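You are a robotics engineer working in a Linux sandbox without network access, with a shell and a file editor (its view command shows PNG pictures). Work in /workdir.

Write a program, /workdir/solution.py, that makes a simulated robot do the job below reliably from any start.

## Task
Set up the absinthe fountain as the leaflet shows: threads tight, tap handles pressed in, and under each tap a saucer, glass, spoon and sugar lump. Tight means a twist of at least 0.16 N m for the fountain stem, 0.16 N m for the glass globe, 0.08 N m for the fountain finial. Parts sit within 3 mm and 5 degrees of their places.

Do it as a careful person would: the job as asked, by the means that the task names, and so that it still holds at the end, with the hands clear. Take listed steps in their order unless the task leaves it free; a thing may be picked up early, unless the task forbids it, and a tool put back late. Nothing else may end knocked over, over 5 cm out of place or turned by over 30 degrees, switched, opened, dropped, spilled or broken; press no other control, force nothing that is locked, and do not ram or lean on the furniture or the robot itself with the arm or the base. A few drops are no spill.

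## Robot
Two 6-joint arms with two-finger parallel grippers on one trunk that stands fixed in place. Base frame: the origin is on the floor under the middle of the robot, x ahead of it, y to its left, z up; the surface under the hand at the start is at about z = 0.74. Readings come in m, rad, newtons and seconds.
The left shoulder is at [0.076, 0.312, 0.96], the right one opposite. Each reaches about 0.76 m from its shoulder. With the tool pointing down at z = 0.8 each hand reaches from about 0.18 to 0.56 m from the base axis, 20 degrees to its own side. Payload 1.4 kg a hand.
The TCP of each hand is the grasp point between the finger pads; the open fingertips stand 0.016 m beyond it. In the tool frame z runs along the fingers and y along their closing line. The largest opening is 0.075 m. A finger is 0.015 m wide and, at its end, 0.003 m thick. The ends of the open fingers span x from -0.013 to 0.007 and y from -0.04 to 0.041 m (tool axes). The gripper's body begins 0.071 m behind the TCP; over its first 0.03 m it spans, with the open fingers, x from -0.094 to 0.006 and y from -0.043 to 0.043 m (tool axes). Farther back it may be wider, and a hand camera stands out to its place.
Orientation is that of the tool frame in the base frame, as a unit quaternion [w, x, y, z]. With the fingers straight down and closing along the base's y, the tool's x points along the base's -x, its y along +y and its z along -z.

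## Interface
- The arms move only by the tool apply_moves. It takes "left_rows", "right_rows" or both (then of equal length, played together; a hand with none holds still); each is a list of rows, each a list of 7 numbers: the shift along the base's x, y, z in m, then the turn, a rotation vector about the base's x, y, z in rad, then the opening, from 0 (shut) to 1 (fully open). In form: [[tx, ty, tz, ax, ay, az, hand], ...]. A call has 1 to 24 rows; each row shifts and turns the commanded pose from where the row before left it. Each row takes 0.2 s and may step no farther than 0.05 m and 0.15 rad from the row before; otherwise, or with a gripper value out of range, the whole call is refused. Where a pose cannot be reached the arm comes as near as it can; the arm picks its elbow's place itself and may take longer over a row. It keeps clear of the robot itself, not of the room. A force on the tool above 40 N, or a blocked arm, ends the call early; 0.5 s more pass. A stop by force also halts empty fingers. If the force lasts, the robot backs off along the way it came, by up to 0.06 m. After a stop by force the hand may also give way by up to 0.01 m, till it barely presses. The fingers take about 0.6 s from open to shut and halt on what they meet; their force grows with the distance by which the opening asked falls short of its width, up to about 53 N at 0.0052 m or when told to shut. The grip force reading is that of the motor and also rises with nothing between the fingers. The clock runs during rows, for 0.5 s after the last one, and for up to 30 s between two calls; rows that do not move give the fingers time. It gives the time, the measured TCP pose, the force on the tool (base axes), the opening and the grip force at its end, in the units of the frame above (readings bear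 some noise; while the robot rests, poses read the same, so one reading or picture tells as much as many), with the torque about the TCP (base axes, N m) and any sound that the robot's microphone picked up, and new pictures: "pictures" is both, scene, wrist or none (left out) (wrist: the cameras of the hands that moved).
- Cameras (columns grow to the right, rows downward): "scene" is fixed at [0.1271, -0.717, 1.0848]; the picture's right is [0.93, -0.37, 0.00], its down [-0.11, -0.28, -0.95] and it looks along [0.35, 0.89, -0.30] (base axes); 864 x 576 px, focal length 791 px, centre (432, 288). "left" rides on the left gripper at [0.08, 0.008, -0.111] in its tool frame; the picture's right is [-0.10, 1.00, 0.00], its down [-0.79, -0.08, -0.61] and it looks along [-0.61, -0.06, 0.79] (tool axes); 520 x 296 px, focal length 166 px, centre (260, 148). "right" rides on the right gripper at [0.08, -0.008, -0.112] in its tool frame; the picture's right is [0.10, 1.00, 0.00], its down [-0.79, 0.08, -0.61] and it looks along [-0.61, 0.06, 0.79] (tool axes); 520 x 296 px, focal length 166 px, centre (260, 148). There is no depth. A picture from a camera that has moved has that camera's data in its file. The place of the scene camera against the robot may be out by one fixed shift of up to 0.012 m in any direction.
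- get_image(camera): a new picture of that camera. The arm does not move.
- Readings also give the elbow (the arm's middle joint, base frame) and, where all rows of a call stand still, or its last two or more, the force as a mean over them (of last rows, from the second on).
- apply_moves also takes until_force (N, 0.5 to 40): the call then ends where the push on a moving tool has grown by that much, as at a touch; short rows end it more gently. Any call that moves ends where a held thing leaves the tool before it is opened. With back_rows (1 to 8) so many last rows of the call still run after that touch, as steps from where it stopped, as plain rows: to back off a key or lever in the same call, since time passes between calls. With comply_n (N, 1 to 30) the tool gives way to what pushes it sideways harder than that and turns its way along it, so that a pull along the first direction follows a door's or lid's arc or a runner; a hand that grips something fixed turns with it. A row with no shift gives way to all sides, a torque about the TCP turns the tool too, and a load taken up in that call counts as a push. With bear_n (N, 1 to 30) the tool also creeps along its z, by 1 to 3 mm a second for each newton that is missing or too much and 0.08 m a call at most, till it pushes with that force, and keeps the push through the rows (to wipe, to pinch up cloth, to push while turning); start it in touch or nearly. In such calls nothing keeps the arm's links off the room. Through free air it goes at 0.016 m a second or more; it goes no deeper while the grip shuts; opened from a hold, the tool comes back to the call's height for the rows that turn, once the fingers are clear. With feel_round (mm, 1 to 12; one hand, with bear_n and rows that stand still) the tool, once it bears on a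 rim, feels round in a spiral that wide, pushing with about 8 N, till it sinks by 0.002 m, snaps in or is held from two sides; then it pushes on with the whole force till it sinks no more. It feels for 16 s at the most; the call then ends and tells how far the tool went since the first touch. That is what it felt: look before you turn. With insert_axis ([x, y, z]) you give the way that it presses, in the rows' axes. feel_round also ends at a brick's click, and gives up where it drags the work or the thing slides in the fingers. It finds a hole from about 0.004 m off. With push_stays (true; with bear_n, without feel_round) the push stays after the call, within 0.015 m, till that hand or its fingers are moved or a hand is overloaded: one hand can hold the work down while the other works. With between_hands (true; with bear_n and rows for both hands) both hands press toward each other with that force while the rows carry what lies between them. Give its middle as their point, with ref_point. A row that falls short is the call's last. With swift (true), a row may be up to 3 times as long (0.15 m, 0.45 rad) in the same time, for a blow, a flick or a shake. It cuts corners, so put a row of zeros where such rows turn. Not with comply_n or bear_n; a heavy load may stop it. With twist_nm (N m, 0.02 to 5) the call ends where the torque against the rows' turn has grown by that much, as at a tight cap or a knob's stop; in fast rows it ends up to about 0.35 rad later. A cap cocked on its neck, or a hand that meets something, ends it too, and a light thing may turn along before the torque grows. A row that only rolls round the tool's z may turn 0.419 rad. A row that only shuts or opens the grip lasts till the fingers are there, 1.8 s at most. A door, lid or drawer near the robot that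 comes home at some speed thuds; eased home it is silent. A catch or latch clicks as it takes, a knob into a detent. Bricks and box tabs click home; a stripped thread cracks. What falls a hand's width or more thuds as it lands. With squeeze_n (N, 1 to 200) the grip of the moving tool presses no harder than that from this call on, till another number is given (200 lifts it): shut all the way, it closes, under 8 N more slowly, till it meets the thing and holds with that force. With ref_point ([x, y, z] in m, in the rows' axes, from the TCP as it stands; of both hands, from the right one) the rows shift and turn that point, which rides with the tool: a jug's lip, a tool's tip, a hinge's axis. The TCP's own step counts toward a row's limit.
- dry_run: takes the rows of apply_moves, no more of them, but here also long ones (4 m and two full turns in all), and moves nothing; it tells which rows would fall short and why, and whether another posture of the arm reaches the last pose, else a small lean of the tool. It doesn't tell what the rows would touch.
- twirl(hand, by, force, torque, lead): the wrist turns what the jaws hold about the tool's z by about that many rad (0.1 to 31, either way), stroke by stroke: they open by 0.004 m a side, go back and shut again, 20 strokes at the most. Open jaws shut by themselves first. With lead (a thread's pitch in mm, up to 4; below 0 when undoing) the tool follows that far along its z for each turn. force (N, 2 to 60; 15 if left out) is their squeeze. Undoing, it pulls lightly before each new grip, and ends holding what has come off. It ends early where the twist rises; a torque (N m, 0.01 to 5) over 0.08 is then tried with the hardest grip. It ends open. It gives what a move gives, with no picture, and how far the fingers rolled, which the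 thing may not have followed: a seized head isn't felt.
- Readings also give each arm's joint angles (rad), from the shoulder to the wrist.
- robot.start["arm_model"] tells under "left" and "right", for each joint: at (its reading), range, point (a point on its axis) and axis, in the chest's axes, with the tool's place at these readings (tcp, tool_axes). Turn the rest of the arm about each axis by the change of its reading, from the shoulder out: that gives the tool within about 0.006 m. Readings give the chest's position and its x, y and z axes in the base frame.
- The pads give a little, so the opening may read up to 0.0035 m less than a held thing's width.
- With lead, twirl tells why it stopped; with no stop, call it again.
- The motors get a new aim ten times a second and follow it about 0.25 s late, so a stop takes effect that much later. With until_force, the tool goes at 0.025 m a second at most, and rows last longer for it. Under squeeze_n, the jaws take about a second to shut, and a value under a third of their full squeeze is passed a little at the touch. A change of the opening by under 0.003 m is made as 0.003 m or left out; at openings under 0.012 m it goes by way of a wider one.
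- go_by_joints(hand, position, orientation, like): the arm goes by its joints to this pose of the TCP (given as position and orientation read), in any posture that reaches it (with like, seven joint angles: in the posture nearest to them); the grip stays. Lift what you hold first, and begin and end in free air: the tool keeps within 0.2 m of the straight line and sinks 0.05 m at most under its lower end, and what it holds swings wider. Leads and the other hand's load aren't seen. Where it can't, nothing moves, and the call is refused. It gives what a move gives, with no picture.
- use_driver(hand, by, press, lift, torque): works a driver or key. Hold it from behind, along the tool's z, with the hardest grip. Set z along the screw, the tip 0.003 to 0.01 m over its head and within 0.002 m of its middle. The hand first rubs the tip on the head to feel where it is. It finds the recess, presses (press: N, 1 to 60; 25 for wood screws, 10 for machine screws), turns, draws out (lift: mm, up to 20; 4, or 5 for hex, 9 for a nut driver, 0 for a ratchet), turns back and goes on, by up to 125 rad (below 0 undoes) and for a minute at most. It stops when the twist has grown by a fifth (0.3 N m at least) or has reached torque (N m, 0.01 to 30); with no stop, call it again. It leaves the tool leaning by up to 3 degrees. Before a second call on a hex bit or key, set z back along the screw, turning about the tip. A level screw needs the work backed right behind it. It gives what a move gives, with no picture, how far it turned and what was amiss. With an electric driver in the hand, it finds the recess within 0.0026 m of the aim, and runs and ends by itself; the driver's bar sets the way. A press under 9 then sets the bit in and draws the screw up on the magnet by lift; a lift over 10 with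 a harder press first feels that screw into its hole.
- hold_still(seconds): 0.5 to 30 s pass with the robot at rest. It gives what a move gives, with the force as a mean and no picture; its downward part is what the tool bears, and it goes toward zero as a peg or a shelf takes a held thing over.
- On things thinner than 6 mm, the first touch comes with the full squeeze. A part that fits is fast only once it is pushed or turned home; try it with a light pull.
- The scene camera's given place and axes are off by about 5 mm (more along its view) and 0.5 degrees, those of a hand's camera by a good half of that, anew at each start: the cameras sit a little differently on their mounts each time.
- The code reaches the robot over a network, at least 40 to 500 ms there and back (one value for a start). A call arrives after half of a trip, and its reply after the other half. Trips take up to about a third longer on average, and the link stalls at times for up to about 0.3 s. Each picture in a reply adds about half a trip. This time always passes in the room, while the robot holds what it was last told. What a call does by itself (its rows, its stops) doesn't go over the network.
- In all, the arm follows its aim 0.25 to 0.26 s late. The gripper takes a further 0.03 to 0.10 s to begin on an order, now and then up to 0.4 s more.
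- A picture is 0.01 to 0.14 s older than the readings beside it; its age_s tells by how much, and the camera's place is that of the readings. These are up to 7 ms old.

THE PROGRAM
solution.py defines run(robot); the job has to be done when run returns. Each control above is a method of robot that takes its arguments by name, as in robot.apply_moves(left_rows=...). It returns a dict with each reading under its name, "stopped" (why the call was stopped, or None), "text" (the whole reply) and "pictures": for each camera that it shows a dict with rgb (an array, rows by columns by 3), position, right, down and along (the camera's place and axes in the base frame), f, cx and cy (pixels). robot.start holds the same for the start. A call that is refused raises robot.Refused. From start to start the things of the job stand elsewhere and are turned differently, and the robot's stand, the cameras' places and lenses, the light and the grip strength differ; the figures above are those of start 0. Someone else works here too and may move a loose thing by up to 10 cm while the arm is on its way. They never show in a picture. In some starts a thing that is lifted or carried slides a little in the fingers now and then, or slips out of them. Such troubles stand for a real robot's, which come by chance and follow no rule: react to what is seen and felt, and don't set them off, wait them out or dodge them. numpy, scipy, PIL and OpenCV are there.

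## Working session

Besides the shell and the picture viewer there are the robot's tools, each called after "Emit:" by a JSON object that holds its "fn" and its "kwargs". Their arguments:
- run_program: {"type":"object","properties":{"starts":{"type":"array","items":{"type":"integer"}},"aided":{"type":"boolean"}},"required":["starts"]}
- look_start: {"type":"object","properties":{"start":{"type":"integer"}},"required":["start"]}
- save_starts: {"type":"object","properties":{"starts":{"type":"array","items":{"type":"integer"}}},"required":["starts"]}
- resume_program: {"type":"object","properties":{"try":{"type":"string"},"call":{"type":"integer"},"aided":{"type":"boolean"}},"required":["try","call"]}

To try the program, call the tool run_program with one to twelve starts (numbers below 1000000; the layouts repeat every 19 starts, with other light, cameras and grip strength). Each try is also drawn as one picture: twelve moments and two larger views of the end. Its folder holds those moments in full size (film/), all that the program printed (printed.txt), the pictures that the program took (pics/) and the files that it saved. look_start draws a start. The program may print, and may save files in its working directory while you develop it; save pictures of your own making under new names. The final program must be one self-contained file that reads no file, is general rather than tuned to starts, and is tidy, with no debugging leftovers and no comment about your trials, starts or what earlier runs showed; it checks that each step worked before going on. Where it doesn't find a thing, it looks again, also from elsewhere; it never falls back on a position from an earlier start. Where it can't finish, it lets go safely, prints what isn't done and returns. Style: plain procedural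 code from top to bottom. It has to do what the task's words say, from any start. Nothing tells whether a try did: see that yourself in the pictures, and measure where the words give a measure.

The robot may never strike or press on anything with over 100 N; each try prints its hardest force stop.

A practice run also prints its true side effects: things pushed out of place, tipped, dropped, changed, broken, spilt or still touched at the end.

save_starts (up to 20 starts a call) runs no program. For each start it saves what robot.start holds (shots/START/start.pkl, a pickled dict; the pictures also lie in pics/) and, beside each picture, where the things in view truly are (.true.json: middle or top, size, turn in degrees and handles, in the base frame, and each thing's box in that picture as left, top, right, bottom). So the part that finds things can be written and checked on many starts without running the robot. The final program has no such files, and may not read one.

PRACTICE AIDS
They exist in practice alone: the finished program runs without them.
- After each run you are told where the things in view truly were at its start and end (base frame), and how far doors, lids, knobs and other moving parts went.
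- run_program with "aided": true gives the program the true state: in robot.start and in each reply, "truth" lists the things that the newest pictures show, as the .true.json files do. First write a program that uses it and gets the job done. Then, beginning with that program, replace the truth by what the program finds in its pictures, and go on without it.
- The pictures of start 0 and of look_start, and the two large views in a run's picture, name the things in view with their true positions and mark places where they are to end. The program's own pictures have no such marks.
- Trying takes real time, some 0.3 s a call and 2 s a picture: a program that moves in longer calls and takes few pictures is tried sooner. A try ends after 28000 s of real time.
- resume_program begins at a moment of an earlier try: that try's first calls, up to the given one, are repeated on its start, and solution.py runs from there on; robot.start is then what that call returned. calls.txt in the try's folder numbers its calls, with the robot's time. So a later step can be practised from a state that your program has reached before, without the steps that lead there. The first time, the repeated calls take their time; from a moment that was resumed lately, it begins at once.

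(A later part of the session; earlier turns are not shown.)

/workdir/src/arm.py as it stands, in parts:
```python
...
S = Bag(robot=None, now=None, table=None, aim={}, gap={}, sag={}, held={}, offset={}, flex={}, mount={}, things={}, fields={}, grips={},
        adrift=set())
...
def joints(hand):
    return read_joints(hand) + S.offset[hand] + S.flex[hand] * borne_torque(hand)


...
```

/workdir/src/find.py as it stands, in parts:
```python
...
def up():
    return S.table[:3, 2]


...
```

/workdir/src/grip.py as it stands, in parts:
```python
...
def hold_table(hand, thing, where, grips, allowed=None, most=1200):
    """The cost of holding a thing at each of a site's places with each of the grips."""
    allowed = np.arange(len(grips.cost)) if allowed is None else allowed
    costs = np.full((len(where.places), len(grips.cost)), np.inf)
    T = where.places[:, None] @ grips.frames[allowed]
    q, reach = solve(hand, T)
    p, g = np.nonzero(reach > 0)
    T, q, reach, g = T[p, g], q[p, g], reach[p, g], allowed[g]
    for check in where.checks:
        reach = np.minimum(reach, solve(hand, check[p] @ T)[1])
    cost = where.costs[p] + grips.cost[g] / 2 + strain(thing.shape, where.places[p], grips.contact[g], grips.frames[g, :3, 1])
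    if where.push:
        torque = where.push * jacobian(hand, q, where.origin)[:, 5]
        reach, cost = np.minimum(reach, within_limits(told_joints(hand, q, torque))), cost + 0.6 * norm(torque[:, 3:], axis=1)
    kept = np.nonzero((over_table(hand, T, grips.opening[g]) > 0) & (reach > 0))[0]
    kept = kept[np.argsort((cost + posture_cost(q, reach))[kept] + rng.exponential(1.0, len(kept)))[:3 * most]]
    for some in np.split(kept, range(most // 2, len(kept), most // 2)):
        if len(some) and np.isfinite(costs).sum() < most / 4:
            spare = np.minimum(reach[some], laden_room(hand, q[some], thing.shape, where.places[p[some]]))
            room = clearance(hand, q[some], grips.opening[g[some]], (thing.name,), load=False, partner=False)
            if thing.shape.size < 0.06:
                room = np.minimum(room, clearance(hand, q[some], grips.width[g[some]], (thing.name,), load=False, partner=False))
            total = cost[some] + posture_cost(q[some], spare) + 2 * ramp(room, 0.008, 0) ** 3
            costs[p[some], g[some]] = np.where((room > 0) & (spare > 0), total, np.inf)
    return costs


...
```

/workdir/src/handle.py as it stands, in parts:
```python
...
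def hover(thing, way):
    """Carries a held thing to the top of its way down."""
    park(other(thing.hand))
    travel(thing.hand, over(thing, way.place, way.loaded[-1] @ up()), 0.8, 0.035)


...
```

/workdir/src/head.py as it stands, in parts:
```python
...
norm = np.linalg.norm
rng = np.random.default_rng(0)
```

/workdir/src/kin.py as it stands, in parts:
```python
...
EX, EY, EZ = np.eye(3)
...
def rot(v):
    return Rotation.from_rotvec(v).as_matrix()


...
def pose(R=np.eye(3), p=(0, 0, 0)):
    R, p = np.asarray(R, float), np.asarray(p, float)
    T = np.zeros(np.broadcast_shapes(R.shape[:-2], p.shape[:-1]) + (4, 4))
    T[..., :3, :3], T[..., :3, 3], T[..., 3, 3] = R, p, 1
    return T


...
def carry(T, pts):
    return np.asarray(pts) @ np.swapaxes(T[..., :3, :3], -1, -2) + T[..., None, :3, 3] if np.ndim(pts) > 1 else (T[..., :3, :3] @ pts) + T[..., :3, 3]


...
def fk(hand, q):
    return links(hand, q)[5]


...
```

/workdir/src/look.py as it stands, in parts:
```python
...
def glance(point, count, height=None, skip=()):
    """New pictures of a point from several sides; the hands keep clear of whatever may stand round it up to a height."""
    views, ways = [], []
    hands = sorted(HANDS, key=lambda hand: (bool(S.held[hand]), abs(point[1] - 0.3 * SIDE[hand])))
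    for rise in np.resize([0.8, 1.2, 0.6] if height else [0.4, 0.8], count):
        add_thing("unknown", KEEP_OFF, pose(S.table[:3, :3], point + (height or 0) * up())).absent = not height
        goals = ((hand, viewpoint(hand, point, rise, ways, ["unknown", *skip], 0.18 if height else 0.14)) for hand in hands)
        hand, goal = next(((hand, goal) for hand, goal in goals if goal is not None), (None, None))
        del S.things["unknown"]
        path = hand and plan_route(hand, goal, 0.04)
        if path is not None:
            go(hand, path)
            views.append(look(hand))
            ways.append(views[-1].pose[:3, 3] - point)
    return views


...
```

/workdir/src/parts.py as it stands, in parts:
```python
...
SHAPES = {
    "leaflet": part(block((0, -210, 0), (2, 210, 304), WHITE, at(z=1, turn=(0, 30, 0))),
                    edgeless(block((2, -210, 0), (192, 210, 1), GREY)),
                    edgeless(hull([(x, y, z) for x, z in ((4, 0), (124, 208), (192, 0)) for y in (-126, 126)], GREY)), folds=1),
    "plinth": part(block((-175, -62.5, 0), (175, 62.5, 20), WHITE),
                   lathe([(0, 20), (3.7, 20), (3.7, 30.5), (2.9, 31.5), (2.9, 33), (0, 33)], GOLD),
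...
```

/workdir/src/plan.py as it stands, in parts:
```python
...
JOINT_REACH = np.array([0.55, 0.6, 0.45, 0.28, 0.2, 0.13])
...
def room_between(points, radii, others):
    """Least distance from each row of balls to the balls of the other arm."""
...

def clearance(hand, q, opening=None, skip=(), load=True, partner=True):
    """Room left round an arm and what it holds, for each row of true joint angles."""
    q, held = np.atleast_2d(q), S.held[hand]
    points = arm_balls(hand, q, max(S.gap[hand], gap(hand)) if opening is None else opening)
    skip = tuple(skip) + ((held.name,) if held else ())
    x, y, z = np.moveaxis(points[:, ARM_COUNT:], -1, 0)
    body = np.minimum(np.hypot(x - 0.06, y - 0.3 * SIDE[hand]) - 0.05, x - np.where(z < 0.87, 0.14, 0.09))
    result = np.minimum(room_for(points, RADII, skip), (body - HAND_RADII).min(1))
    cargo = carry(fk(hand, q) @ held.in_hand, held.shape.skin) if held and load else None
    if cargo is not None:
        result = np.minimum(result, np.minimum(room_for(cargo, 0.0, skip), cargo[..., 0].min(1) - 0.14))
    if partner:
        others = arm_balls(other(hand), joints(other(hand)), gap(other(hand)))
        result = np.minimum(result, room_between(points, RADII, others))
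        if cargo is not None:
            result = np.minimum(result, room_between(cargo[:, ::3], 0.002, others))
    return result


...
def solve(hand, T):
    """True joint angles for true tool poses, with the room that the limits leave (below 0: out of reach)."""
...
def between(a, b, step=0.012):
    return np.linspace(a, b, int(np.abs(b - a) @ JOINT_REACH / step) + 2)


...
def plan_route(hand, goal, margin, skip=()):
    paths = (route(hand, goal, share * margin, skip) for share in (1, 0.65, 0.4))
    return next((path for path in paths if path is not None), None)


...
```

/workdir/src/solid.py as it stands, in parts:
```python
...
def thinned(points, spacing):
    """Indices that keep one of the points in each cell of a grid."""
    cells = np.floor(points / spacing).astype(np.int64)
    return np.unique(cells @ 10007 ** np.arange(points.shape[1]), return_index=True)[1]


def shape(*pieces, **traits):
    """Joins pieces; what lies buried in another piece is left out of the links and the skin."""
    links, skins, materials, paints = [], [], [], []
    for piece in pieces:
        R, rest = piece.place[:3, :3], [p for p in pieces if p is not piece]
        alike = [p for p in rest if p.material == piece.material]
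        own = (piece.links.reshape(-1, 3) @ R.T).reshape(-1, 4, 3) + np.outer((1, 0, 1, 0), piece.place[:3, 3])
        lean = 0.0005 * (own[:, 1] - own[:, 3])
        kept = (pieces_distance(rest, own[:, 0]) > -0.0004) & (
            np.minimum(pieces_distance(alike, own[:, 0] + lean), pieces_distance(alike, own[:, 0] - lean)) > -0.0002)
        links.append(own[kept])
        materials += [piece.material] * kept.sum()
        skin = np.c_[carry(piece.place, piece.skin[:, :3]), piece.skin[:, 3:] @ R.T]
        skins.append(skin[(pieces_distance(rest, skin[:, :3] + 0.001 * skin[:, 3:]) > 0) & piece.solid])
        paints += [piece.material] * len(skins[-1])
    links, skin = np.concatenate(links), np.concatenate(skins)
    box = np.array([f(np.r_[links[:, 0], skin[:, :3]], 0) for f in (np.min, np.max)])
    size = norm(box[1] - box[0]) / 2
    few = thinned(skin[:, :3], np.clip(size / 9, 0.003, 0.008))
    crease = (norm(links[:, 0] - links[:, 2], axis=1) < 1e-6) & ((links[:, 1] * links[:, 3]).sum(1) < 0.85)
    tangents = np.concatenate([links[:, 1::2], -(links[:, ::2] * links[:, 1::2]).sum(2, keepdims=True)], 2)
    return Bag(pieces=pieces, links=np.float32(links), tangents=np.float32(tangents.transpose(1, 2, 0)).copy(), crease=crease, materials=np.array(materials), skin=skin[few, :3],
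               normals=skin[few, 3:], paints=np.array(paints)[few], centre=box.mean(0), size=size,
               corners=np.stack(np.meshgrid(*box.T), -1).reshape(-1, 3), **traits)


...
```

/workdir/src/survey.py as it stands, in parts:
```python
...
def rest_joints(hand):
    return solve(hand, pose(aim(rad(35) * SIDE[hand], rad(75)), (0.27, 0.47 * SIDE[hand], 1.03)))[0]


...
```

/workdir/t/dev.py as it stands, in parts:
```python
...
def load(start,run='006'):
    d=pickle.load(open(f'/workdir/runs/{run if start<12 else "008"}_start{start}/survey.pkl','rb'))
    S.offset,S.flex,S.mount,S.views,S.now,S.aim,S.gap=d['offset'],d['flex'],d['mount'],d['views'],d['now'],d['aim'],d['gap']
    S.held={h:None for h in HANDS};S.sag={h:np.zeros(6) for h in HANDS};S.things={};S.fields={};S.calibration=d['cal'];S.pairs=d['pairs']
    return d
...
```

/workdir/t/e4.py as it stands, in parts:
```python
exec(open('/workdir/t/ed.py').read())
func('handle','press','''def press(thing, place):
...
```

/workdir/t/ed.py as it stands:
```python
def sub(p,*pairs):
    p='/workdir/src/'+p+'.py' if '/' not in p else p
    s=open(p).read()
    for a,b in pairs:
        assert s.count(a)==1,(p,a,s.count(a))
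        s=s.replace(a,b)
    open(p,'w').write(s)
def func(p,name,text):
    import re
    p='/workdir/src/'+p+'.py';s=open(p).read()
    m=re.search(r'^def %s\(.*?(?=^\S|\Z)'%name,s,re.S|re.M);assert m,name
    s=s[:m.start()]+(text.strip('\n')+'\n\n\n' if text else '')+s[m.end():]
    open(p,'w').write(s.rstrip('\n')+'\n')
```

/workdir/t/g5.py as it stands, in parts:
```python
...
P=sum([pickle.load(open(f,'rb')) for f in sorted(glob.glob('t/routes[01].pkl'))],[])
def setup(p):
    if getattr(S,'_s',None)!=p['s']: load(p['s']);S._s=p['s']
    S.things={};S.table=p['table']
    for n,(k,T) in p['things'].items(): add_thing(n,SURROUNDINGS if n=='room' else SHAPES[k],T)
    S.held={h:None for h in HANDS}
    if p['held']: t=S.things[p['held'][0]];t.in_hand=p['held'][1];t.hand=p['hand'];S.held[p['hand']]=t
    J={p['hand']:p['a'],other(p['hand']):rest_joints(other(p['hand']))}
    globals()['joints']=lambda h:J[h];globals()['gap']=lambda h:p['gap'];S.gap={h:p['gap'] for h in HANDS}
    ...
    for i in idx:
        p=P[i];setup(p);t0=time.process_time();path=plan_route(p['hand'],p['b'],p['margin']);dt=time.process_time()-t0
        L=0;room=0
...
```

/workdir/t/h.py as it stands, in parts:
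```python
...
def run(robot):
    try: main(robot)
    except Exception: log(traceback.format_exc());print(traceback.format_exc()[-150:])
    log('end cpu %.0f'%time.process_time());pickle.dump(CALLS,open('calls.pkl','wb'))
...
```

```bash
cd /workdir; cat src/find.py
```

```text
PAINTED = {GOLD: GOLD, WOOD: WOOD, RED: RED, BLUE: BLUE, BLACK: BLACK, WHITE: WHITE, STEEL: WHITE}


def on_table(x, y, yaw, rest):
    return S.table @ pose(axis_turn(2, yaw), np.stack(np.broadcast_arrays(x, y, 0), -1)) @ rest


def up():
    return S.table[:3, 2]


def horizontal(vector):
    return vector - (vector @ up()) * up()


def middle(thing):
    return carry(world_pose(thing), thing.shape.centre)


def grid_over(low, high, step):
    return [np.arange(a, b + step / 2, step) for a, b in zip(low, high)]


def level_warp(view, image, xs, ys, height):
    """What a picture shows at the cells of a level grid over the table, and how far ahead these lie."""
    M = (inv(view.pose) @ S.table)[:3] @ np.array([[xs[1] - xs[0], 0, xs[0]], [0, ys[1] - ys[0], ys[0]], [0, 0, height], [0, 0, 1]])
    H = np.array([[view.f, 0, view.centre[0]], [0, view.f, view.centre[1]], [0, 0, 1]]) @ M
    depth = np.float32(M[2, 0] * np.arange(len(xs)) + M[2, 2]) + np.float32(M[2, 1] * np.arange(len(ys)))[:, None]
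    return cv2.warpPerspective(image, H, (len(xs), len(ys)), flags=cv2.INTER_LINEAR | cv2.WARP_INVERSE_MAP), depth


def cover(mask, view, piece, place):
    pixels, depth = project(view, carry(place @ piece.place, piece.skin[::len(piece.skin) // 500 + 1, :3]))
    if (depth > 0.02).sum() > 3:
        outline = cv2.convexHull(np.int32(pixels[depth > 0.02].round()))
        cv2.polylines(cv2.fillConvexPoly(mask, outline, 1), [outline], True, 1, 3)
    return mask


def open_view(view, paint=None, skip=()):
    """The pixels that show neither an arm nor a known thing of that paint."""
    mask = view.mask.copy()
    pixels, depth = project(view, view.arm[:, :3])
    for (u, v), d, r in zip(pixels[depth > 0.05], depth[depth > 0.05], view.arm[depth > 0.05, 3]):
        cv2.circle(mask, (int(u), int(v)), int(r / d * view.f), 1, -1)
    for thing in S.things.values():
        for piece in thing.shape.pieces:
            if thing.name not in skip and not thing.lost and paint is not None and PAINTED.get(piece.material) == paint:
                cover(mask, view, piece, place_in(view, thing))
    return np.float32(mask == 0)


def paint_layers(views, paint, xs, ys, heights, skip):
    """For each height, how well the pictures agree that the cells of a grid have that paint."""
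    sums = np.zeros((len(heights), len(ys), len(xs), 2), np.float32)
    leaflet = S.things.get("leaflet")
    board = inv(leaflet.pose @ leaflet.shape.pieces[0].place) @ S.table if leaflet else np.eye(4)
    behind = [board[0, 0] * xs + board[0, 1] * ys[:, None] + board[0, 2] * height + board[0, 3] > 0 for height in heights]
    for view in views:
        free = open_view(view, paint, skip)
        screen = cover(np.zeros_like(free), view, leaflet.shape.pieces[0], leaflet.pose) if leaflet else 0 * free
        image = np.dstack([np.float32(likeness(view, np.float32(view.rgb), paint)) * free, free, screen])
        for total, height, far in zip(sums, heights, behind):
            seen, depth = level_warp(view, image, xs, ys, height)
            total += seen[..., :2] * ((depth > 0.04) * (1 - far * seen[..., 2]) / (depth * depth + 0.02))[..., None]
    return sums[..., 0] / (sums[..., 1] + 4)


def yaws_of(form, rest, step):
    upright = rest[2, 2] > 0.999
    if upright and form.folds == 0:
        return np.zeros(1)
    span = 2 * np.pi / (form.folds if upright else 1)
    return np.linspace(0, span, int(np.clip(span * form.size / step, 6, 72)), endpoint=False)


def best_cells(scores, yaws, xs, ys, rest, apart, count):
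    """The places at the highest peaks of scores that are given for each yaw and cell."""
    top = scores.max(0)
    rows, columns = np.nonzero(top == ndimage.maximum_filter(top, 2 * int(apart / (xs[1] - xs[0])) + 1))
    found = []
    for k in np.argsort(-top[rows, columns])[:count]:
        i, j = rows[k], columns[k]
        found.append((float(top[i, j]), on_table(xs[j], ys[i], yaws[scores[:, i, j].argmax()], rest)))
    return found


def paint_scan(form, rest, views, low, high, skip=()):
    """Likely places of a shape on the table, going by its colours."""
    cell = np.clip(form.size / 22, 0.003, 0.007)
    xs, ys = grid_over(low - form.size / 2, high + form.size / 2, cell)
    side = np.arange(-int(form.size / cell) - 4, int(form.size / cell) + 5) * cell
    flat = np.stack(np.meshgrid(side, side), -1).reshape(-1, 2)
    yaws = yaws_of(form, rest, 2.2 * cell)
    scores = np.zeros((len(yaws), len(ys), len(xs)), np.float32)
    heights = carry(rest, form.skin)[:, 2]
    shown = form.normals @ rest[2, :3] > -0.3
    paints = {PAINTED[m] for m in set(form.paints) if m in PAINTED and (form.paints == m).mean() > 0.03}
    for paint in paints:
        pieces = [p for p in form.pieces if PAINTED.get(p.material) == paint]
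        own = shown & np.isin(form.paints, [p.material for p in pieces])
        levels = np.unique(np.round(np.percentile(heights[own], (15, 40, 65, 90)) / 0.003)) * 0.003
        away = np.array([pieces_distance(pieces, carry(inv(rest), np.c_[flat, np.full(len(flat), z)])) for z in levels])
        inside, around = away < 0.53 * cell, (away > 1.3 * cell) & (away < 3.7 * cell)
        masks = np.float32(inside / inside.sum() - 0.8 * around / around.sum()).reshape(len(levels), len(side), -1)
        for layer, mask in zip(paint_layers(views, paint, xs, ys, levels, skip), masks):
            for score, yaw in zip(scores, yaws):
                turn = cv2.getRotationMatrix2D((len(side) // 2,) * 2, -np.degrees(yaw), 1)
                score += cv2.filter2D(layer, -1, cv2.warpAffine(mask, turn, mask.shape)) / len(paints)
    scores[:, :, (xs < low[0]) | (xs > high[0])] = -1
    scores[:, (ys < low[1]) | (ys > high[1])] = -1
    return best_cells(scores, yaws, xs, ys, rest, min(form.size / 2, 0.02), 5)


def edge_field(view):
    """For eight directions, how much more of an edge each pixel is near than its surroundings are; last, if it is in view."""
    if id(view) not in S.fields:
        image = cv2.GaussianBlur(np.float32(view.rgb), (0, 0), 0.6)
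        gx, gy = cv2.Sobel(image, -1, 1, 0) / 8, cv2.Sobel(image, -1, 0, 1) / 8
        xx, yy, xy, light = (cv2.transform(x, THIRDS[None]) for x in (gx * gx, gy * gy, gx * gy, image))
        free, fields = open_view(view), []
        strength = free * (xx + yy) / (xx + yy + (0.5 * view.grain + 0.03 * (light + 20)) ** 2)
        for angle in np.float32(np.arange(8) * np.pi / 4):
            along = np.square(np.square(0.5 + ((xx - yy) * np.cos(angle) + 2 * xy * np.sin(angle)) / (2 * (xx + yy) + 1e-6)))
            near = cv2.GaussianBlur(cv2.dilate(strength * along, np.ones((3, 3))), (0, 0), 1.05)
            fields.append(near - 0.8 * cv2.blur(near, (19, 19)))
        S.fields[id(view)] = view, np.int8(100 * free * np.array(fields + [free]))
    return S.fields[id(view)][1]


def edge_scores(view, form, place, shifts, most=40):
    """How well a picture shows a shape's edges when it is shifted from a place, and how much of them it could show."""
    edges = edges_in(view, form, place, most=most)
    if len(edges.points) <= 8:
        return np.zeros((2,) + shifts.shape[:-1])
    pixels = project(view, edges.points + shifts[..., None, :])[0]
    u, v = np.moveaxis(np.clip(np.rint(pixels), 0, 2 * view.centre).astype(int), -1, 0)
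    turn = np.rint(np.arctan2(edges.across[:, 1], edges.across[:, 0]) * 8 / np.pi).astype(int) % 8
    return np.array([edge_field(view)[turn, v, u].sum(-1), edge_field(view)[8, v, u].sum(-1)])


def edge_scan(form, rest, views, low, high, skip=()):
    """Likely places of a shape on the table, going by its edges."""
    step = np.clip(form.size / 10, 0.002, 0.004)
    xs, ys = grid_over(low, high, step)
    yaws = yaws_of(form, rest, 2.5 * step)
    scores, weights = np.zeros((2, len(yaws), len(ys), len(xs)), np.float32)
    tiles = [(rows, columns) for rows in np.array_split(np.arange(len(ys)), int(np.ptp(ys) / 0.075) + 1)
             for columns in np.array_split(np.arange(len(xs)), int(np.ptp(xs) / 0.075) + 1)]
    centres = [carry(on_table(xs[c].mean(), ys[r].mean(), 0, rest), form.centre) for r, c in tiles]
    chosen = [best_views(views, centre, 7) for centre in centres]
    for view in views:
        own = [tile for tile, some in zip(tiles, chosen) if any(v is view for v in some)]
        for (rows, columns), k in product(own, range(len(yaws))):
            x, y = xs[columns], ys[rows]
            shifts = np.stack(np.meshgrid(x - x.mean(), y - y.mean()), -1) @ S.table[:3, :2].T
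            score, weight = edge_scores(view, form, on_table(x.mean(), y.mean(), yaws[k], rest), shifts)
            scores[k][np.ix_(rows, columns)] += score
            weights[k][np.ix_(rows, columns)] += weight
    return best_cells(scores / (weights + 4000), yaws, xs, ys, rest, min(form.size / 2, 0.02), 5)


def best_views(views, point, count):
    """Near pictures that show a point from different sides."""
    shown = [v for v in views if in_picture(v, *project(v, point), 12) and not behind_hand(v, point)[0]]
    ways = np.array([v.pose[:3, 3] - point for v in shown]).reshape(-1, 3)
    cost, chosen = np.log(norm(ways, axis=1)), []
    if "leaflet" in S.things and shown:
        cost += 2 * blocked(opaque(SHAPES["leaflet"], S.things["leaflet"].pose, -0.005), point + ways, point)
    for _ in range(min(count, len(shown))):
        k = cost.argmin()
        chosen.append(shown[k])
        cost += 0.4 * np.exp((unit(ways) @ unit(ways[k]) - 1) / 0.05)
        cost[k] = np.inf
    return chosen


def paint_agreement(form, place, views, skip=(), hand=None):
    """The share of a shape's visible skin that has the right colour in the pictures."""
    shares, weights = [0.5], [1e-3]
    for view in views:
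        seen = place if hand is None else view.tools[hand] @ place
        points, eye = carry(seen, form.skin), view.pose[:3, 3]
        facing = (unit(eye - points) * (form.normals @ seen[:3, :3].T)).sum(1)
        kept = np.nonzero((facing > 0.4) & in_picture(view, *project(view, points)) & np.isin(form.paints, (GOLD, WOOD, RED, WHITE)))[0]
        kept = kept[::len(kept) // 120 + 1]
        screens = opaque(form, seen) + screens_before(view, carry(seen, form.centre), form.size, skip)
        kept = kept[~blocked(screens, points[kept], eye) & ~behind_arm(view, points[kept])]
        for material in set(form.paints[kept]):
            own = kept[form.paints[kept] == material]
            shares.append(likeness(view, lookup(view.rgb, project(view, points[own])[0][None])[0].astype(np.float32), material).mean())
            weights.append(len(own))
    return np.average(shares, weights=weights)


def intrusion(form, place, skip):
    """How deep a shape at a place would lie in the known things."""
    points = carry(place, form.skin[::3])
    if any(t.shape is form and t.name not in skip and not t.lost and norm(middle(t) - carry(place, form.centre)) < 0.7 * form.size for t in S.things.values()):
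        return form.size
    return max(-room_for(points, 0.0, skip), 0)


def confirm(form, start, views, skip=(), shift=0.008):
    """Fits a shape that rests on the table to the pictures, and scores how well it explains them."""
    views = best_views(views, carry(start, form.centre), 8)
    ranges = [r for r in (0.008, 0.006, 0.004, 0.003, 0.002) if r <= shift] + [0.001, 0.0005]
    result = fit([guess(form, start, doubt(start, shift, 0.0015, 0.01 if start[:3, 2] @ up() > 0.99 else 0.03, 0.3, up()), skip)], views, ranges)
    result.paint = paint_agreement(form, result.place, views, skip)
    result.score = result.support * (1 if GLASS in form.paints else 0.5 + result.paint) * ramp(intrusion(form, result.place, skip), 0.012, 0.005)
    return result


def find_table(views):
    """Finds the table's outline in a picture from above that is put together from the views."""
    xs, ys = grid_over((0.05, -0.7), (0.98, 1.15), 0.004)
    layers = []
    for view in views:
        seen, depth = level_warp(view, np.dstack([np.log(view.rgb * view.balance + 10), open_view(view)]), xs, ys, 0)
        layers.append(np.where((seen[..., 3:] > 0.99) & (np.abs(depth[..., None] - 0.3) < 0.25), seen[..., :3], 9).astype(np.float16))
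    layers = np.sort(layers, 0)
    top = np.float32(np.take_along_axis(layers, (layers < 9).sum(0, keepdims=True) // 2, 0)[0])
    change = top - np.median(top[(np.abs(ys + 0.1) < 0.2)][:, np.abs(xs - 0.5) < 0.2], (0, 1))
    like = np.float32(np.exp(-change.var(2) / 0.04 ** 2 - change.mean(2) ** 2 / 0.5 ** 2))
    beyond = (np.abs(np.stack(np.meshgrid(*grid_over(-TABLE_HALF - 0.12, TABLE_HALF + 0.12, 0.004)), -1)) - TABLE_HALF).max(-1)
    mask = np.float32(-np.sign(beyond) * (np.abs(beyond) < 0.018))
    yaws = rad(np.arange(-10, 10.1, 0.5))
    turns = [cv2.getRotationMatrix2D((mask.shape[1] / 2, mask.shape[0] / 2), -np.degrees(yaw), 1) for yaw in yaws]
    scores = np.array([cv2.filter2D(like, -1, cv2.warpAffine(mask, turn, mask.shape[::-1]), borderType=cv2.BORDER_CONSTANT) for turn in turns])
    start = best_cells(scores, yaws, xs, ys, np.eye(4), 0.05, 1)[0][1]
    S.table = fit([guess(TABLE, start, doubt(start, 0.01, 0.01, 0.02, 0.02))], views, (0.01, 0.008, 0.006, 0.004, 0.003, 0.002, 0.001, 0.001)).place


def search(kind, views, low, high, skip=(), thorough=False):
    """The best fit of a kind of thing within a part of the table, or None."""
    form = SHAPES[kind]
    scan = edge_scan if thorough or kind in ("glass", "guard", "sugar", "globe") else paint_scan
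    sought = BALL if kind == "globe" else form
    proposals = sorted((p for rest in sought.rests for p in scan(sought, rest, views, low, high, skip)), key=lambda p: -p[0])
    starts = [start for value, start in proposals if value > 0.5 * proposals[0][0] and intrusion(sought, start, skip) < 0.02][:4]
    results = sorted((confirm(sought, start, views, skip) for start in starts), key=lambda r: -r.score)
    if results and any(rest[2, 2] < 0.9 for rest in form.rests):
        spots = [carry(inv(S.table) @ r.place, sought.centre)[:2] for r in results[:1 + (sought is BALL)]]
        results = [] if sought is BALL else results
        for spot, rest in product(spots, form.rests):
            near = edge_scan(form, rest, views, spot - form.size / 4, spot + form.size / 4, skip)
            results += [confirm(form, start, views, skip, 0.004) for value, start in near[:2] if value > 0.7 * near[0][0]]
    return max(results, key=lambda r: r.score, default=None)


def level_table(views):
    """Sets the table's plane by the heights at which the things on it are seen."""
    rows = []
    for thing in [t for t in S.things.values() if t.kind in ("plinth", "saucer", "lid", "dish", "holder", "rack", "washer stand", "bar stand", "guard")]:
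        result = fit([guess(thing.shape, thing.pose, doubt(thing.pose, 0.004, 0.005, 0.01, 0.03, up()), [thing.name])],
                     best_views(views, middle(thing), 12), (0.003, 0.002, 0.001, 0.0005))
        thing.pose = result.place
        x, y, z = carry(inv(S.table), result.place[:3, 3])
        rows.append(np.array([1, x, y, z]) / np.sqrt(result.spread[5, 5] + 0.0005 ** 2))
    rows = np.r_[rows, np.diag([100, 200, 200, 0])]
    lift, along_x, along_y = np.linalg.lstsq(rows[:, :3], rows[:, 3])[0]
    S.table = S.table @ pose(rot([along_y, -along_x, 0]), (0, 0, lift))
```

```bash
cd /workdir; tail -3 t/g2_0.txt; ls t/routes*; python3 -c "
import numpy as np
R=np.load('t/g5.npy');print([int(i) for i in R[R[:,2]>0,0]]);print([int(i) for i in R[(R[:,2]==0)&(R[:,1]>3),0]])"
cat > t/g6.py <<'EOF'
__name__='x'
exec(open('/workdir/t/g5.py').read())
import cProfile,pstats
print({k:len(v.skin) for k,v in SHAPES.items()})
for i in (404,472,466,439):
    p=P[i];setup(p)
    for n in (1,10,100,400):
        Q=np.linspace(p['a'],p['b'],n);t0=time.process_time()
        for _ in range(5): clearance(p['hand'],Q)
        print(i,p['label'],n,'%.1f ms'%((time.process_time()-t0)*200))
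p=P[472];setup(p);Q=np.linspace(p['a'],p['b'],200)
cProfile.run("for _ in range(10): clearance(p['hand'],Q)",'/tmp/prof');pstats.Stats('/tmp/prof').sort_stats('tottime').print_stats(8)
EOF
python3 t/g6.py | cut -c1-220
```

```text
16 sugar 2    6.9s r c2.2 z12 p58/59 => r c2.0 z11 p63/63 => l c4.0 z12 p72/69
18 glass 1    0.5s l c1.8 z52 p27/28
18 glass 2    0.5s l c1.5 z52 p28/28
t/routes0.pkl
t/routes1.pkl
[34, 97, 103, 109, 121, 157, 181, 202, 214, 220, 235, 271, 277, 283, 295, 298, 352, 403, 404, 427, 466, 472, 478, 487, 529, 532]
[1, 4, 13, 22, 40, 46, 55, 106, 163, 166, 223, 244, 334, 340, 361, 409, 415, 439, 499, 520, 526, 538, 541]
{'leaflet': 3155, 'plinth': 692, 'stem': 392, 'bar': 220, 'bar stand': 366, 'washer': 216, 'washer stand': 340, 'globe': 1142, 'handle': 187, 'holder': 329, 'guard': 112, 'lid': 340, 'finial': 305, 'saucer': 276, 'glass'
404 glass 1 back 1 1.7 ms
404 glass 1 back 10 2.7 ms
404 glass 1 back 100 9.9 ms
404 glass 1 back 400 48.6 ms
472 spoon 1 carry 1 4.0 ms
472 spoon 1 carry 10 5.6 ms
472 spoon 1 carry 100 14.1 ms
472 spoon 1 carry 400 72.1 ms
466 glass 1 carry 1 2.3 ms
466 glass 1 carry 10 5.9 ms
466 glass 1 carry 100 37.7 ms
466 glass 1 carry 400 173.3 ms
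439 globe carry 1 2.0 ms
439 globe carry 10 9.0 ms
439 globe carry 100 110.2 ms
439 globe carry 400 535.7 ms
Thu Dec 24 20:20:49 2026    /tmp/prof

         27533 function calls in 0.350 seconds

   Ordered by: internal time
   List reduced from 92 to 8 due to restriction <8>

   ncalls  tottime  percall  cumtime  percall filename:lineno(function)
      690    0.107    0.000    0.122    0.000 /workdir/src/solid.py:79(piece_distance)
       20    0.106    0.005    0.308    0.015 /workdir/src/plan.py:37(room_for)
     2600    0.044    0.000    0.044    0.000 {method 'reduce' of 'numpy.ufunc' objects}
      310    0.031    0.000    0.163    0.001 /workdir/src/solid.py:90(pieces_distance)
      550    0.012    0.000    0.013    0.000 /workdir/src/kin.py:36(carry)
       10    0.006    0.001    0.349    0.035 /workdir/src/plan.py:66(clearance)
       20    0.006    0.000    0.014    0.001 /workdir/src/plan.py:55(room_between)
      330    0.004    0.000    0.004    0.000 {method 'nonzero' of 'numpy.ndarray' objects}
```

```bash
cd /workdir; python3 - <<'EOF'
exec(open('/workdir/t/ed.py').read())
sub('solid',("normals=skin[few, 3:], paints=","sparse=skin[thinned(skin[:, :3], np.clip(size / 4, 0.005, 0.02)), :3], normals=skin[few, 3:], paints="))
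sub('plan',('''def clearance(hand, q, opening=None, skip=(), load=True, partner=True):''','''def clearance(hand, q, opening=None, skip=(), load="skin", partner=True):'''),
("carry(fk(hand, q) @ held.in_hand, held.shape.skin) if held and load else None","carry(fk(hand, q) @ held.in_hand, getattr(held.shape, load)) if held and load else None"),
("room_between(cargo[:, ::3], 0.002, others)","room_between(cargo[:, ::2], 0.002, others)"))
s=open('src/grip.py').read().replace('load=False','load=None');open('src/grip.py','w').write(s)
func('plan','route','''
def detours(hand, nodes, start, goal, count=40):
    """Joint angles to try on a way round: some near the nodes of a search, some with the arm drawn in."""
    T = fk(hand, nodes[rng.integers(len(nodes), size=count)])
    scatter = rng.choice([0.3, 1.0, 2.0], (count, 1))
    shifts = scatter * (0.03 * rng.normal(size=(count, 3)) + rng.uniform(0, 0.07, (count, 1)) * EZ - rng.uniform(0, 0.06, (count, 1)) * T[:, :3, 2])
    near = pose(rot(0.15 * scatter * rng.normal(size=(count, 3))) @ T[:, :3, :3], T[:, :3, 3] + shifts)
    q = start + np.clip(rng.uniform(-0.3, 1.3, (count, 1)), 0, 1) * (goal - start)
    q[:, 1:5] += rng.uniform(0.3, 1.3, (count, 1)) * (rest_joints(hand) - q)[:, 1:5]
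    q, reach = solve(hand, np.concatenate([near, fk(hand, q + scatter * rng.normal(size=q.shape) * (0.15, 0.15, 0.15, 0.3, 0.3, 0.3))]))
    return rng.permutation(q[reach > 0])


def route(hand, goal, margin, skip):
    """A path of joint angles from where the arm is to the goal that keeps clear of everything known, or None.

    Two trees of clear moves are grown from its ends till they meet. Near an end that is tight, less than the margin will do.
    """
    ends = np.array([joints(hand), goal])
    tips, tight = fk(hand, ends)[:, :3, 3], np.minimum(clearance(hand, ends, skip=skip, load="sparse") - 0.002, margin)

    def clear(q):
        away = norm(fk(hand, q)[:, None, :3, 3] - tips, axis=-1) + 0.05 * np.abs(q[:, None] - ends).max(-1)
        return clearance(hand, q, skip=skip, load="sparse") >= np.minimum((tight + 0.15 * away).min(1), margin)

    def farthest(pairs, step):
        lines = [between(a, b, step) for a, b in pairs]
        fine = np.split(clear(np.concatenate(lines)), np.cumsum([len(line) for line in lines])[:-1])
        return [line[max(np.argmin(np.r_[good, False]) - 1, 0)] for line, good in zip(lines, fine)]

    def free(a, b):
        return all((farthest([(a, b)], step)[0] == b).all() for step in (0.08, 0.012))

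    def grow(tree, targets):
        nearest = [min(tree, key=lambda path: np.abs(path[-1] - q) @ JOINT_REACH) for q in targets]
        paths = [path + [q] for path, q in zip(nearest, farthest([(path[-1], q) for path, q in zip(nearest, targets)], 0.015 + margin / 2))]
        tree += [path for path in paths if np.abs(path[-1] - path[-2]) @ JOINT_REACH > 0.02]
        return paths

    if free(*ends):
        return ends[1:]
    trees = [[[end]] for end in ends]
    for turn in range(30):
        targets = detours(hand, np.array([path[-1] for path in trees[turn % 2]]), *ends)[:24]
        targets = targets[clear(targets)][:6] if len(targets) else targets
        grown = grow(trees[turn % 2], targets) if len(targets) else []
        met = [a + b[-2::-1] for a, b in zip(grown, grown and grow(trees[1 - turn % 2], [a[-1] for a in grown])) if (a[-1] == b[-1]).all()]
        for path in sorted(met, key=lambda path: (np.abs(np.diff(path, axis=0)) @ JOINT_REACH).sum()):
            path = path[::-1] if turn % 2 else path
            for k in range(len(path) - 2, 0, -1):
                if free(path[k - 1], path[k + 1]):
                    del path[k]
            return np.array(path[1:])
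    return None
''')
EOF
sed -i 's/^P=sum(\[pickle.load(open(f,.rb.)) for f in sorted(glob.glob(.t\/routes\[01\].pkl.))\],\[\])/P=sum([pickle.load(open(f,"rb")) for f in ("t\/routes1.pkl","t\/routes0.pkl")],[])/' t/g5.py; head -2 t/g5.py
time python3 t/g5.py "[34, 97, 103, 109, 121, 157, 181, 202, 214, 220, 235, 271, 277, 283, 295, 298, 352, 403, 404, 427, 466, 472, 478, 487, 529, 532]"
```

```text
exec(open('/workdir/t/dev.py').read())
P=sum([pickle.load(open(f,"rb")) for f in ("t/routes1.pkl","t/routes0.pkl")],[])
34 1 saucer 1 carry left 2.3s n3 L3.4 room 0
97 3 saucer 1 carry left 4.8s n4 L2.1 room 0
103 3 glass 1 carry left 4.1s n4 L1.7 room 0
109 3 spoon 1 carry left 2.3s n4 L2.1 room 0
121 3 sugar 2 carry left 2.8s n4 L1.8 room 0
157 5 saucer 1 carry left 2.5s n3 L2.7 room 0
181 5 sugar 2 carry left 2.4s n4 L2.3 room 0
202 7 handle 2 carry right 1.5s n3 L1.9 room 0
214 7 saucer 1 carry left 3.8s n3 L2.1 room 0
220 7 glass 1 carry left 7.7s n6 L2.6 room 0
235 7 sugar 2 carry left 2.7s n5 L2.2 room -0
277 9 glass 1 carry left 5.0s n6 L2.2 room -4
283 9 spoon 1 carry left 2.1s n6 L2.9 room 0
295 9 sugar 2 carry left 3.0s n5 L3.5 room 0
298 11 stem carry left 3.2s n5 L1.8 room -5
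403 13 saucer 1 carry left 4.6s FAIL
427 13 sugar 2 carry left 3.7s n6 L2.0 room 0
466 15 saucer 1 carry left 4.9s FAIL
472 15 glass 1 carry left 2.9s n7 L2.4 room 0
478 15 spoon 1 carry left 1.9s n8 L2.6 room 0
487 15 sugar 2 carry left 3.4s n4 L2.5 room 0
532 17 spoon 1 carry left 3.6s n4 L2.3 room 0
26 fails 2.0 time 79.643945354 direct 0 meanL 2.253710088682265 worst room -0.0049524672872918105
real	1m26.739s
user	1m25.755s
sys	0m0.940s
```

```bash
cd /workdir; cat > t/g6.py <<'EOF'
__name__='x'
exec(open('/workdir/t/g5.py').read())
for i in (403,466,220,277):
    p=P[i];setup(p);h=p['hand']
    print(i,p['label'],'a',p['a'],'b',p['b'],'tcp',fk(h,p['a'])[:3,3],fk(h,p['b'])[:3,3],'plinth',S.things['plinth'].pose[:3,3],'clear',clearance(h,[p['a'],p['b']]))
    for m in (.035,.023,.014):
        t0=time.process_time();r=[route(h,p['b'],m,()) for _ in range(3)];print(m,'%.1f'%(time.process_time()-t0),[x is not None for x in r])
    for x in r:
        if x is not None: print(np.c_[x,fk(h,x)[:,:3,3]].round(2));break
EOF
python3 t/g6.py | cut -c1-250
```

```text
403 saucer 1 carry a [-0.571  0.826  1.933 -0.486  2.027 -1.188] b [0.997 0.864 1.693 0.805 2.502 0.296] tcp [0.427 0.667 0.789] [0.342 0.096 0.79 ] plinth [0.382 0.251 0.737] clear [0.03  0.012]
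0.035 3.5 [False, False, False]
0.023 6.6 [False, False, True]
0.014 3.8 [False, True, True]
[[-0.21 -0.21  1.82  0.22  1.11 -1.39  0.5   0.36  1.2 ]
 [ 0.62 -0.38  1.53  0.73  1.29  0.18  0.3   0.07  1.25]
 [ 1.    0.86  1.69  0.81  2.5   0.3   0.34  0.1   0.79]]
466 saucer 1 carry a [-0.848  0.865  1.876 -0.553  1.407 -1.657] b [ 0.804  0.679  2.077  0.248  2.518 -0.14 ] tcp [0.427 0.741 0.79 ] [0.377 0.171 0.79 ] plinth [0.427 0.323 0.737] clear [0.029 0.012]
0.035 3.0 [False, False, False]
0.023 5.9 [True, False, False]
0.014 3.9 [True, True, False]
[[-0.5  -0.24  1.82  1.35  1.55 -1.61  0.27  0.46  1.04]
 [-0.02 -0.56  2.1   0.96  2.34 -1.6   0.28  0.45  1.12]
 [ 0.41 -0.21  1.88  1.49  1.14 -1.4   0.23  0.19  1.01]
 [ 0.8   0.68  2.08  0.25  2.52 -0.14  0.38  0.17  0.79]]
220 glass 1 carry a [-0.653  1.011  1.277 -0.157  1.299 -0.184] b [ 0.773  0.309  2.504 -0.686  1.777  0.132] tcp [0.595 0.663 0.822] [0.377 0.03  0.836] plinth [0.384 0.144 0.737] clear [0.025 0.007]
0.035 3.2 [False, False, False]
0.023 7.1 [False, False, False]
0.014 10.4 [False, False, False]
277 glass 1 carry a [-0.654  1.079  1.142 -0.096  1.31  -0.177] b [ 0.527  0.201  2.625 -0.649  1.993  0.278] tcp [0.607 0.675 0.823] [0.41  0.163 0.838] plinth [0.419 0.28  0.738] clear [0.03  0.018]
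0.035 1.7 [False, False, False]
0.023 7.4 [False, True, False]
0.014 5.8 [True, True, True]
[[-0.29  0.23  0.99  1.    1.14  0.37  0.5   0.35  1.19]
 [ 0.51  0.28  0.43  1.5   1.17 -0.36  0.36  0.07  1.27]
 [ 0.8  -0.12  1.95  0.99  1.35 -0.24  0.23  0.08  0.98]
 [ 0.74  0.26  2.44 -0.3   2.47  0.72  0.4   0.14  0.85]
 [ 0.53  0.2   2.63 -0.65  1.99  0.28  0.41  0.16  0.84]]
```

```bash
cd /workdir; python3 - <<'EOF'
exec(open('/workdir/t/ed.py').read())
sub('plan',('''    q[:, 1:5] += rng.uniform(0.3, 1.3, (count, 1)) * (rest_joints(hand) - q)[:, 1:5]
    q, reach = solve(hand, np.concatenate([near, fk(hand, q + scatter * rng.normal(size=q.shape) * (0.15, 0.15, 0.15, 0.3, 0.3, 0.3))]))
''','''    q[:, 1:5] += rng.uniform(0.6, 1.1, (count, 1)) * (rng.uniform((-0.6, 0.7, 0.2, 1.1), (-0.1, 1.9, 1.4, 2.0), (count, 4)) - q[:, 1:5])
    q, reach = solve(hand, np.concatenate([near, fk(hand, q + 0.15 * scatter * rng.normal(size=q.shape))]))
'''),("some with the arm drawn in.","some with the arm drawn in or up."),
("    for turn in range(30):\n","    for turn in range(40 * (clear(ends).all())):\n"))
sub('plan',("range(40 * (clear(ends).all()))","range(40)"))
EOF
time python3 t/g5.py "[34, 97, 103, 109, 121, 157, 181, 202, 214, 220, 235, 271, 277, 283, 295, 298, 352, 403, 404, 427, 466, 472, 478, 487, 529, 532]"
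```

```text
34 1 saucer 1 carry left 2.3s n4 L3.5 room 0
97 3 saucer 1 carry left 1.7s n5 L2.0 room 0
103 3 glass 1 carry left 3.0s n5 L2.2 room 0
109 3 spoon 1 carry left 1.9s n3 L2.1 room 0
121 3 sugar 2 carry left 1.8s n3 L2.0 room 0
181 5 sugar 2 carry left 2.3s n5 L2.2 room 0
202 7 handle 2 carry right 2.6s n4 L1.6 room 0
214 7 saucer 1 carry left 2.0s n4 L2.3 room 0
220 7 glass 1 carry left 4.1s n7 L2.3 room 0
235 7 sugar 2 carry left 6.1s n4 L1.6 room -0
271 9 saucer 1 carry left 1.9s n3 L2.7 room 0
277 9 glass 1 carry left 2.6s n6 L2.0 room -0
283 9 spoon 1 carry left 1.8s n3 L2.6 room 0
295 9 sugar 2 carry left 1.9s n3 L2.7 room 0
298 11 stem carry left 5.5s FAIL
352 11 sugar 1 carry right 1.9s n4 L1.5 room -0
403 13 saucer 1 carry left 1.8s n4 L2.1 room 0
427 13 sugar 2 carry left 3.3s n4 L1.6 room 0
466 15 saucer 1 carry left 1.9s n4 L2.5 room 0
472 15 glass 1 carry left 4.3s n7 L2.3 room 0
478 15 spoon 1 carry left 6.5s n5 L2.5 room 0
529 17 glass 2 carry left 2.3s n4 L1.7 room 0
532 17 spoon 1 carry left 4.7s n3 L2.7 room 0
26 fails 1.0 time 71.348022613 direct 0 meanL 2.23359681368144 worst room -0.0004895504602166444
real	1m19.833s
user	1m18.885s
sys	0m0.916s
```

```bash
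cd /workdir; python3 - <<'EOF'
exec(open('/workdir/t/ed.py').read())
sub('plan',("(tight + 0.15 * away)","(tight + (0.03 + 4 * margin) * away)"))
sub('handle',("0.8, 0.035)","0.8, 0.027)"))
sub('look',("plan_route(hand, goal, 0.04)","plan_route(hand, goal, 0.028)"))
sub('t/g5.py',("path=plan_route(p['hand'],p['b'],p['margin'])","p['margin']=min(p['margin'],.027);path=plan_route(p['hand'],p['b'],p['margin'])"))
EOF
(timeout 560 python3 t/g5.py "range(0,549)" > t/g5_1.txt 2>&1 &) ; timeout 560 python3 t/g5.py "range(549,len(P))" | tail -30; sleep 5; tail -30 t/g5_1.txt
```

```text
589 0 glass 1 carry left 1.6s n5 L1.6 room 0
610 2 stem carry left 7.6s FAIL
649 2 glass 1 carry left 15.3s n5 L1.4 room -8
650 2 glass 1 back left 4.6s n4 L1.6 room -0
652 2 glass 2 carry left 2.7s n3 L1.2 room -4
653 2 glass 2 back left 4.2s n3 L1.3 room -4
679 4 globe carry left 4.1s n3 L1.3 room 0
712 4 glass 2 carry left 6.5s n4 L1.7 room -0
766 6 glass 1 carry left 4.7s n6 L2.4 room -0
769 6 glass 2 carry left 1.7s n5 L1.5 room 0
772 6 spoon 1 carry left 1.9s n4 L1.8 room 0
787 8 stem carry left 7.3s n4 L2.2 room -0
829 8 glass 1 carry left 5.2s n7 L2.0 room -1
910 12 stem carry left 5.1s n4 L2.7 room 0
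952 12 glass 1 carry left 4.8s n5 L1.9 room -1
1012 14 saucer 2 carry left 8.2s FAIL
1015 14 glass 1 carry left 9.9s n6 L1.9 room -2
1072 16 glass 2 carry left 1.9s n5 L2.7 room -0
1129 18 glass 1 carry left 2.2s n6 L3.1 room 0
1141 18 sugar 1 carry right 1.9s n3 L1.2 room -1
597 fails 2.0 time 188.64904796799985 direct 162 meanL 1.5226087349385833 worst room -0.008386814586656965
1 1 stem carry left 2.0s n6 L2.9 room 0
13 1 globe carry left 3.5s n2 L1.3 room 0
103 3 glass 1 carry left 2.4s n7 L2.4 room 0
106 3 glass 2 carry left 3.8s n3 L1.6 room -2
166 5 glass 2 carry left 3.0s n3 L1.6 room -0
203 7 handle 2 back right 2.3s n3 L1.0 room 1
220 7 glass 1 carry left 3.2s n6 L2.0 room -0
221 7 glass 1 back left 1.5s n7 L1.6 room 1
235 7 sugar 2 carry left 1.8s n4 L1.7 room -0
277 9 glass 1 carry left 2.8s n6 L1.6 room -0
283 9 spoon 1 carry left 1.7s n4 L2.4 room 0
298 11 stem carry left 7.1s n3 L2.5 room -0
340 11 glass 1 carry left 2.4s n7 L1.9 room 0
367 13 stem carry left 1.7s n6 L3.6 room 0
409 13 glass 1 carry left 5.8s n6 L2.3 room 0
472 15 glass 1 carry left 1.8s n7 L2.2 room 0
484 15 sugar 1 carry right 2.8s n3 L1.3 room -1
549 fails 0.0 time 121.79920877999986 direct 169 meanL 1.552006116907782 worst room -0.002094352062161575
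```

```bash
cd /workdir; sed -i 's/for i in (403,466,220,277)/for i in (610,1012,298,649)/; s/(.035,.023,.014)/(.027,.011)/' t/g6.py; python3 t/g6.py | cut -c1-250; cat t/g2_0.txt | grep -v "glass"
```

```text
610 stem carry a [-0.851  1.223  0.824  0.672  1.025  0.753] b [0.44  0.804 1.471 0.673 1.405 1.108] tcp [0.518 0.652 0.795] [0.449 0.044 0.799] plinth [0.361 0.33  0.74 ] clear [0.01  0.022]
0.027 10.4 [False, False, False]
0.011 9.2 [False, False, False]
1012 saucer 2 carry a [-0.608  0.794  1.7    0.411  2.507 -0.348] b [ 0.651  0.391  2.73  -0.347  2.464 -0.496] tcp [0.308 0.646 0.82 ] [0.312 0.288 0.795] plinth [0.366 0.2   0.741] clear [0.03  0.007]
0.027 6.1 [False, False, True]
0.011 6.4 [True, False, True]
[[-0.05 -0.65  1.58  0.54  1.56 -0.32  0.32  0.33  1.35]
 [ 0.19 -0.89  2.81  0.64  1.99 -1.76  0.26  0.37  0.93]
 [ 0.58 -0.17  2.75  0.35  2.07 -1.11  0.27  0.3   0.84]
 [ 0.65  0.39  2.73 -0.35  2.46 -0.5   0.31  0.29  0.8 ]]
298 stem carry a [-0.414  1.171  0.868  0.595  1.561  1.551] b [ 1.089  1.002  1.198  0.456  1.752 -1.191] tcp [0.651 0.509 0.796] [ 0.386 -0.172  0.796] plinth [0.491 0.246 0.735] clear [0.017 0.023]
0.027 6.0 [False, False, False]
0.011 10.3 [False, False, False]
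649 glass 1 carry a [-0.855  1.332  0.591  0.505  0.602 -0.769] b [ 0.645  0.098  2.819 -0.668  2.396  0.525] tcp [0.564 0.697 0.827] [0.359 0.21  0.84 ] plinth [0.361 0.33  0.74 ] clear [0.028 0.019]
0.027 11.8 [False, True, False]
0.011 6.2 [True, True, True]
[[-0.74  0.3   1.5   0.69  1.41 -0.67  0.41  0.62  1.  ]
 [-0.2  -0.15  1.4   0.26  1.46  0.01  0.49  0.37  1.32]
 [ 0.35 -0.54  1.62  0.3   1.59  0.45  0.35  0.18  1.36]
 [ 1.04  0.06  1.96  1.15  2.51  1.19  0.29  0.13  0.97]
 [ 0.64  0.1   2.82 -0.67  2.4   0.53  0.36  0.21  0.84]]
 4 stem      17.8s NONE
10 stem      52.3s NONE
12 sugar 2    7.3s l c2.8 z11 p45/46 => l c2.7 z12 p45/46 => r c1.4 z12 p89/89 => l c2.4 z11 p52/53
14 stem      29.8s NONE
16 finial     1.0s NONE
16 sugar 2    6.9s r c2.2 z12 p58/59 => r c2.0 z11 p63/63 => l c4.0 z12 p72/69
```

```bash
cd /workdir; python3 - <<'EOF'
exec(open('/workdir/t/ed.py').read())
func('plan','detours','''
def detours(hand, nodes, start, goal, count=40):
    """Joint angles to try on a way round: some near the nodes of a search, some with the arm drawn in or up."""
    T = fk(hand, nodes[np.int32(len(nodes) * np.sqrt(rng.uniform(size=count)))])
    reach, sway, lift, back = rng.choice([0.0, 0.4, 1.0, 2.0], (4, count, 1))
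    shifts = (0.012 + 0.025 * reach) * rng.normal(size=(count, 3)) + 0.035 * lift * EZ - 0.035 * back * T[:, :3, 2]
    near = pose(rot(0.13 * sway * rng.normal(size=(count, 3))) @ T[:, :3, :3], T[:, :3, 3] + shifts)
    q = start + np.clip(rng.uniform(-0.3, 1.3, (count, 1)), 0, 1) * (goal - start)
    q[:, 1:5] += rng.uniform(0.6, 1.1, (count, 1)) * (rng.uniform((-0.6, 0.7, 0.2, 1.1), (-0.1, 1.9, 1.4, 2.0), (count, 4)) - q[:, 1:5])
    q, room = solve(hand, np.concatenate([near, fk(hand, q + 0.15 * sway * rng.normal(size=q.shape))]))
    return rng.permutation(q[room > 0])
''')
EOF
sed -i 's/if x is not None: print(np.c_.*/pass/' t/g6.py;python3 t/g6.py | cut -c1-50
```

```text
610 stem carry a [-0.851  1.223  0.824  0.672  1.0
0.027 7.3 [False, False, False]
0.011 9.0 [False, False, False]
1012 saucer 2 carry a [-0.608  0.794  1.7    0.411
0.027 5.5 [True, False, True]
0.011 7.9 [False, True, False]
298 stem carry a [-0.414  1.171  0.868  0.595  1.5
0.027 5.2 [False, False, True]
0.011 4.4 [True, False, True]
649 glass 1 carry a [-0.855  1.332  0.591  0.505  
0.027 9.9 [False, False, False]
0.011 9.4 [True, True, True]
```

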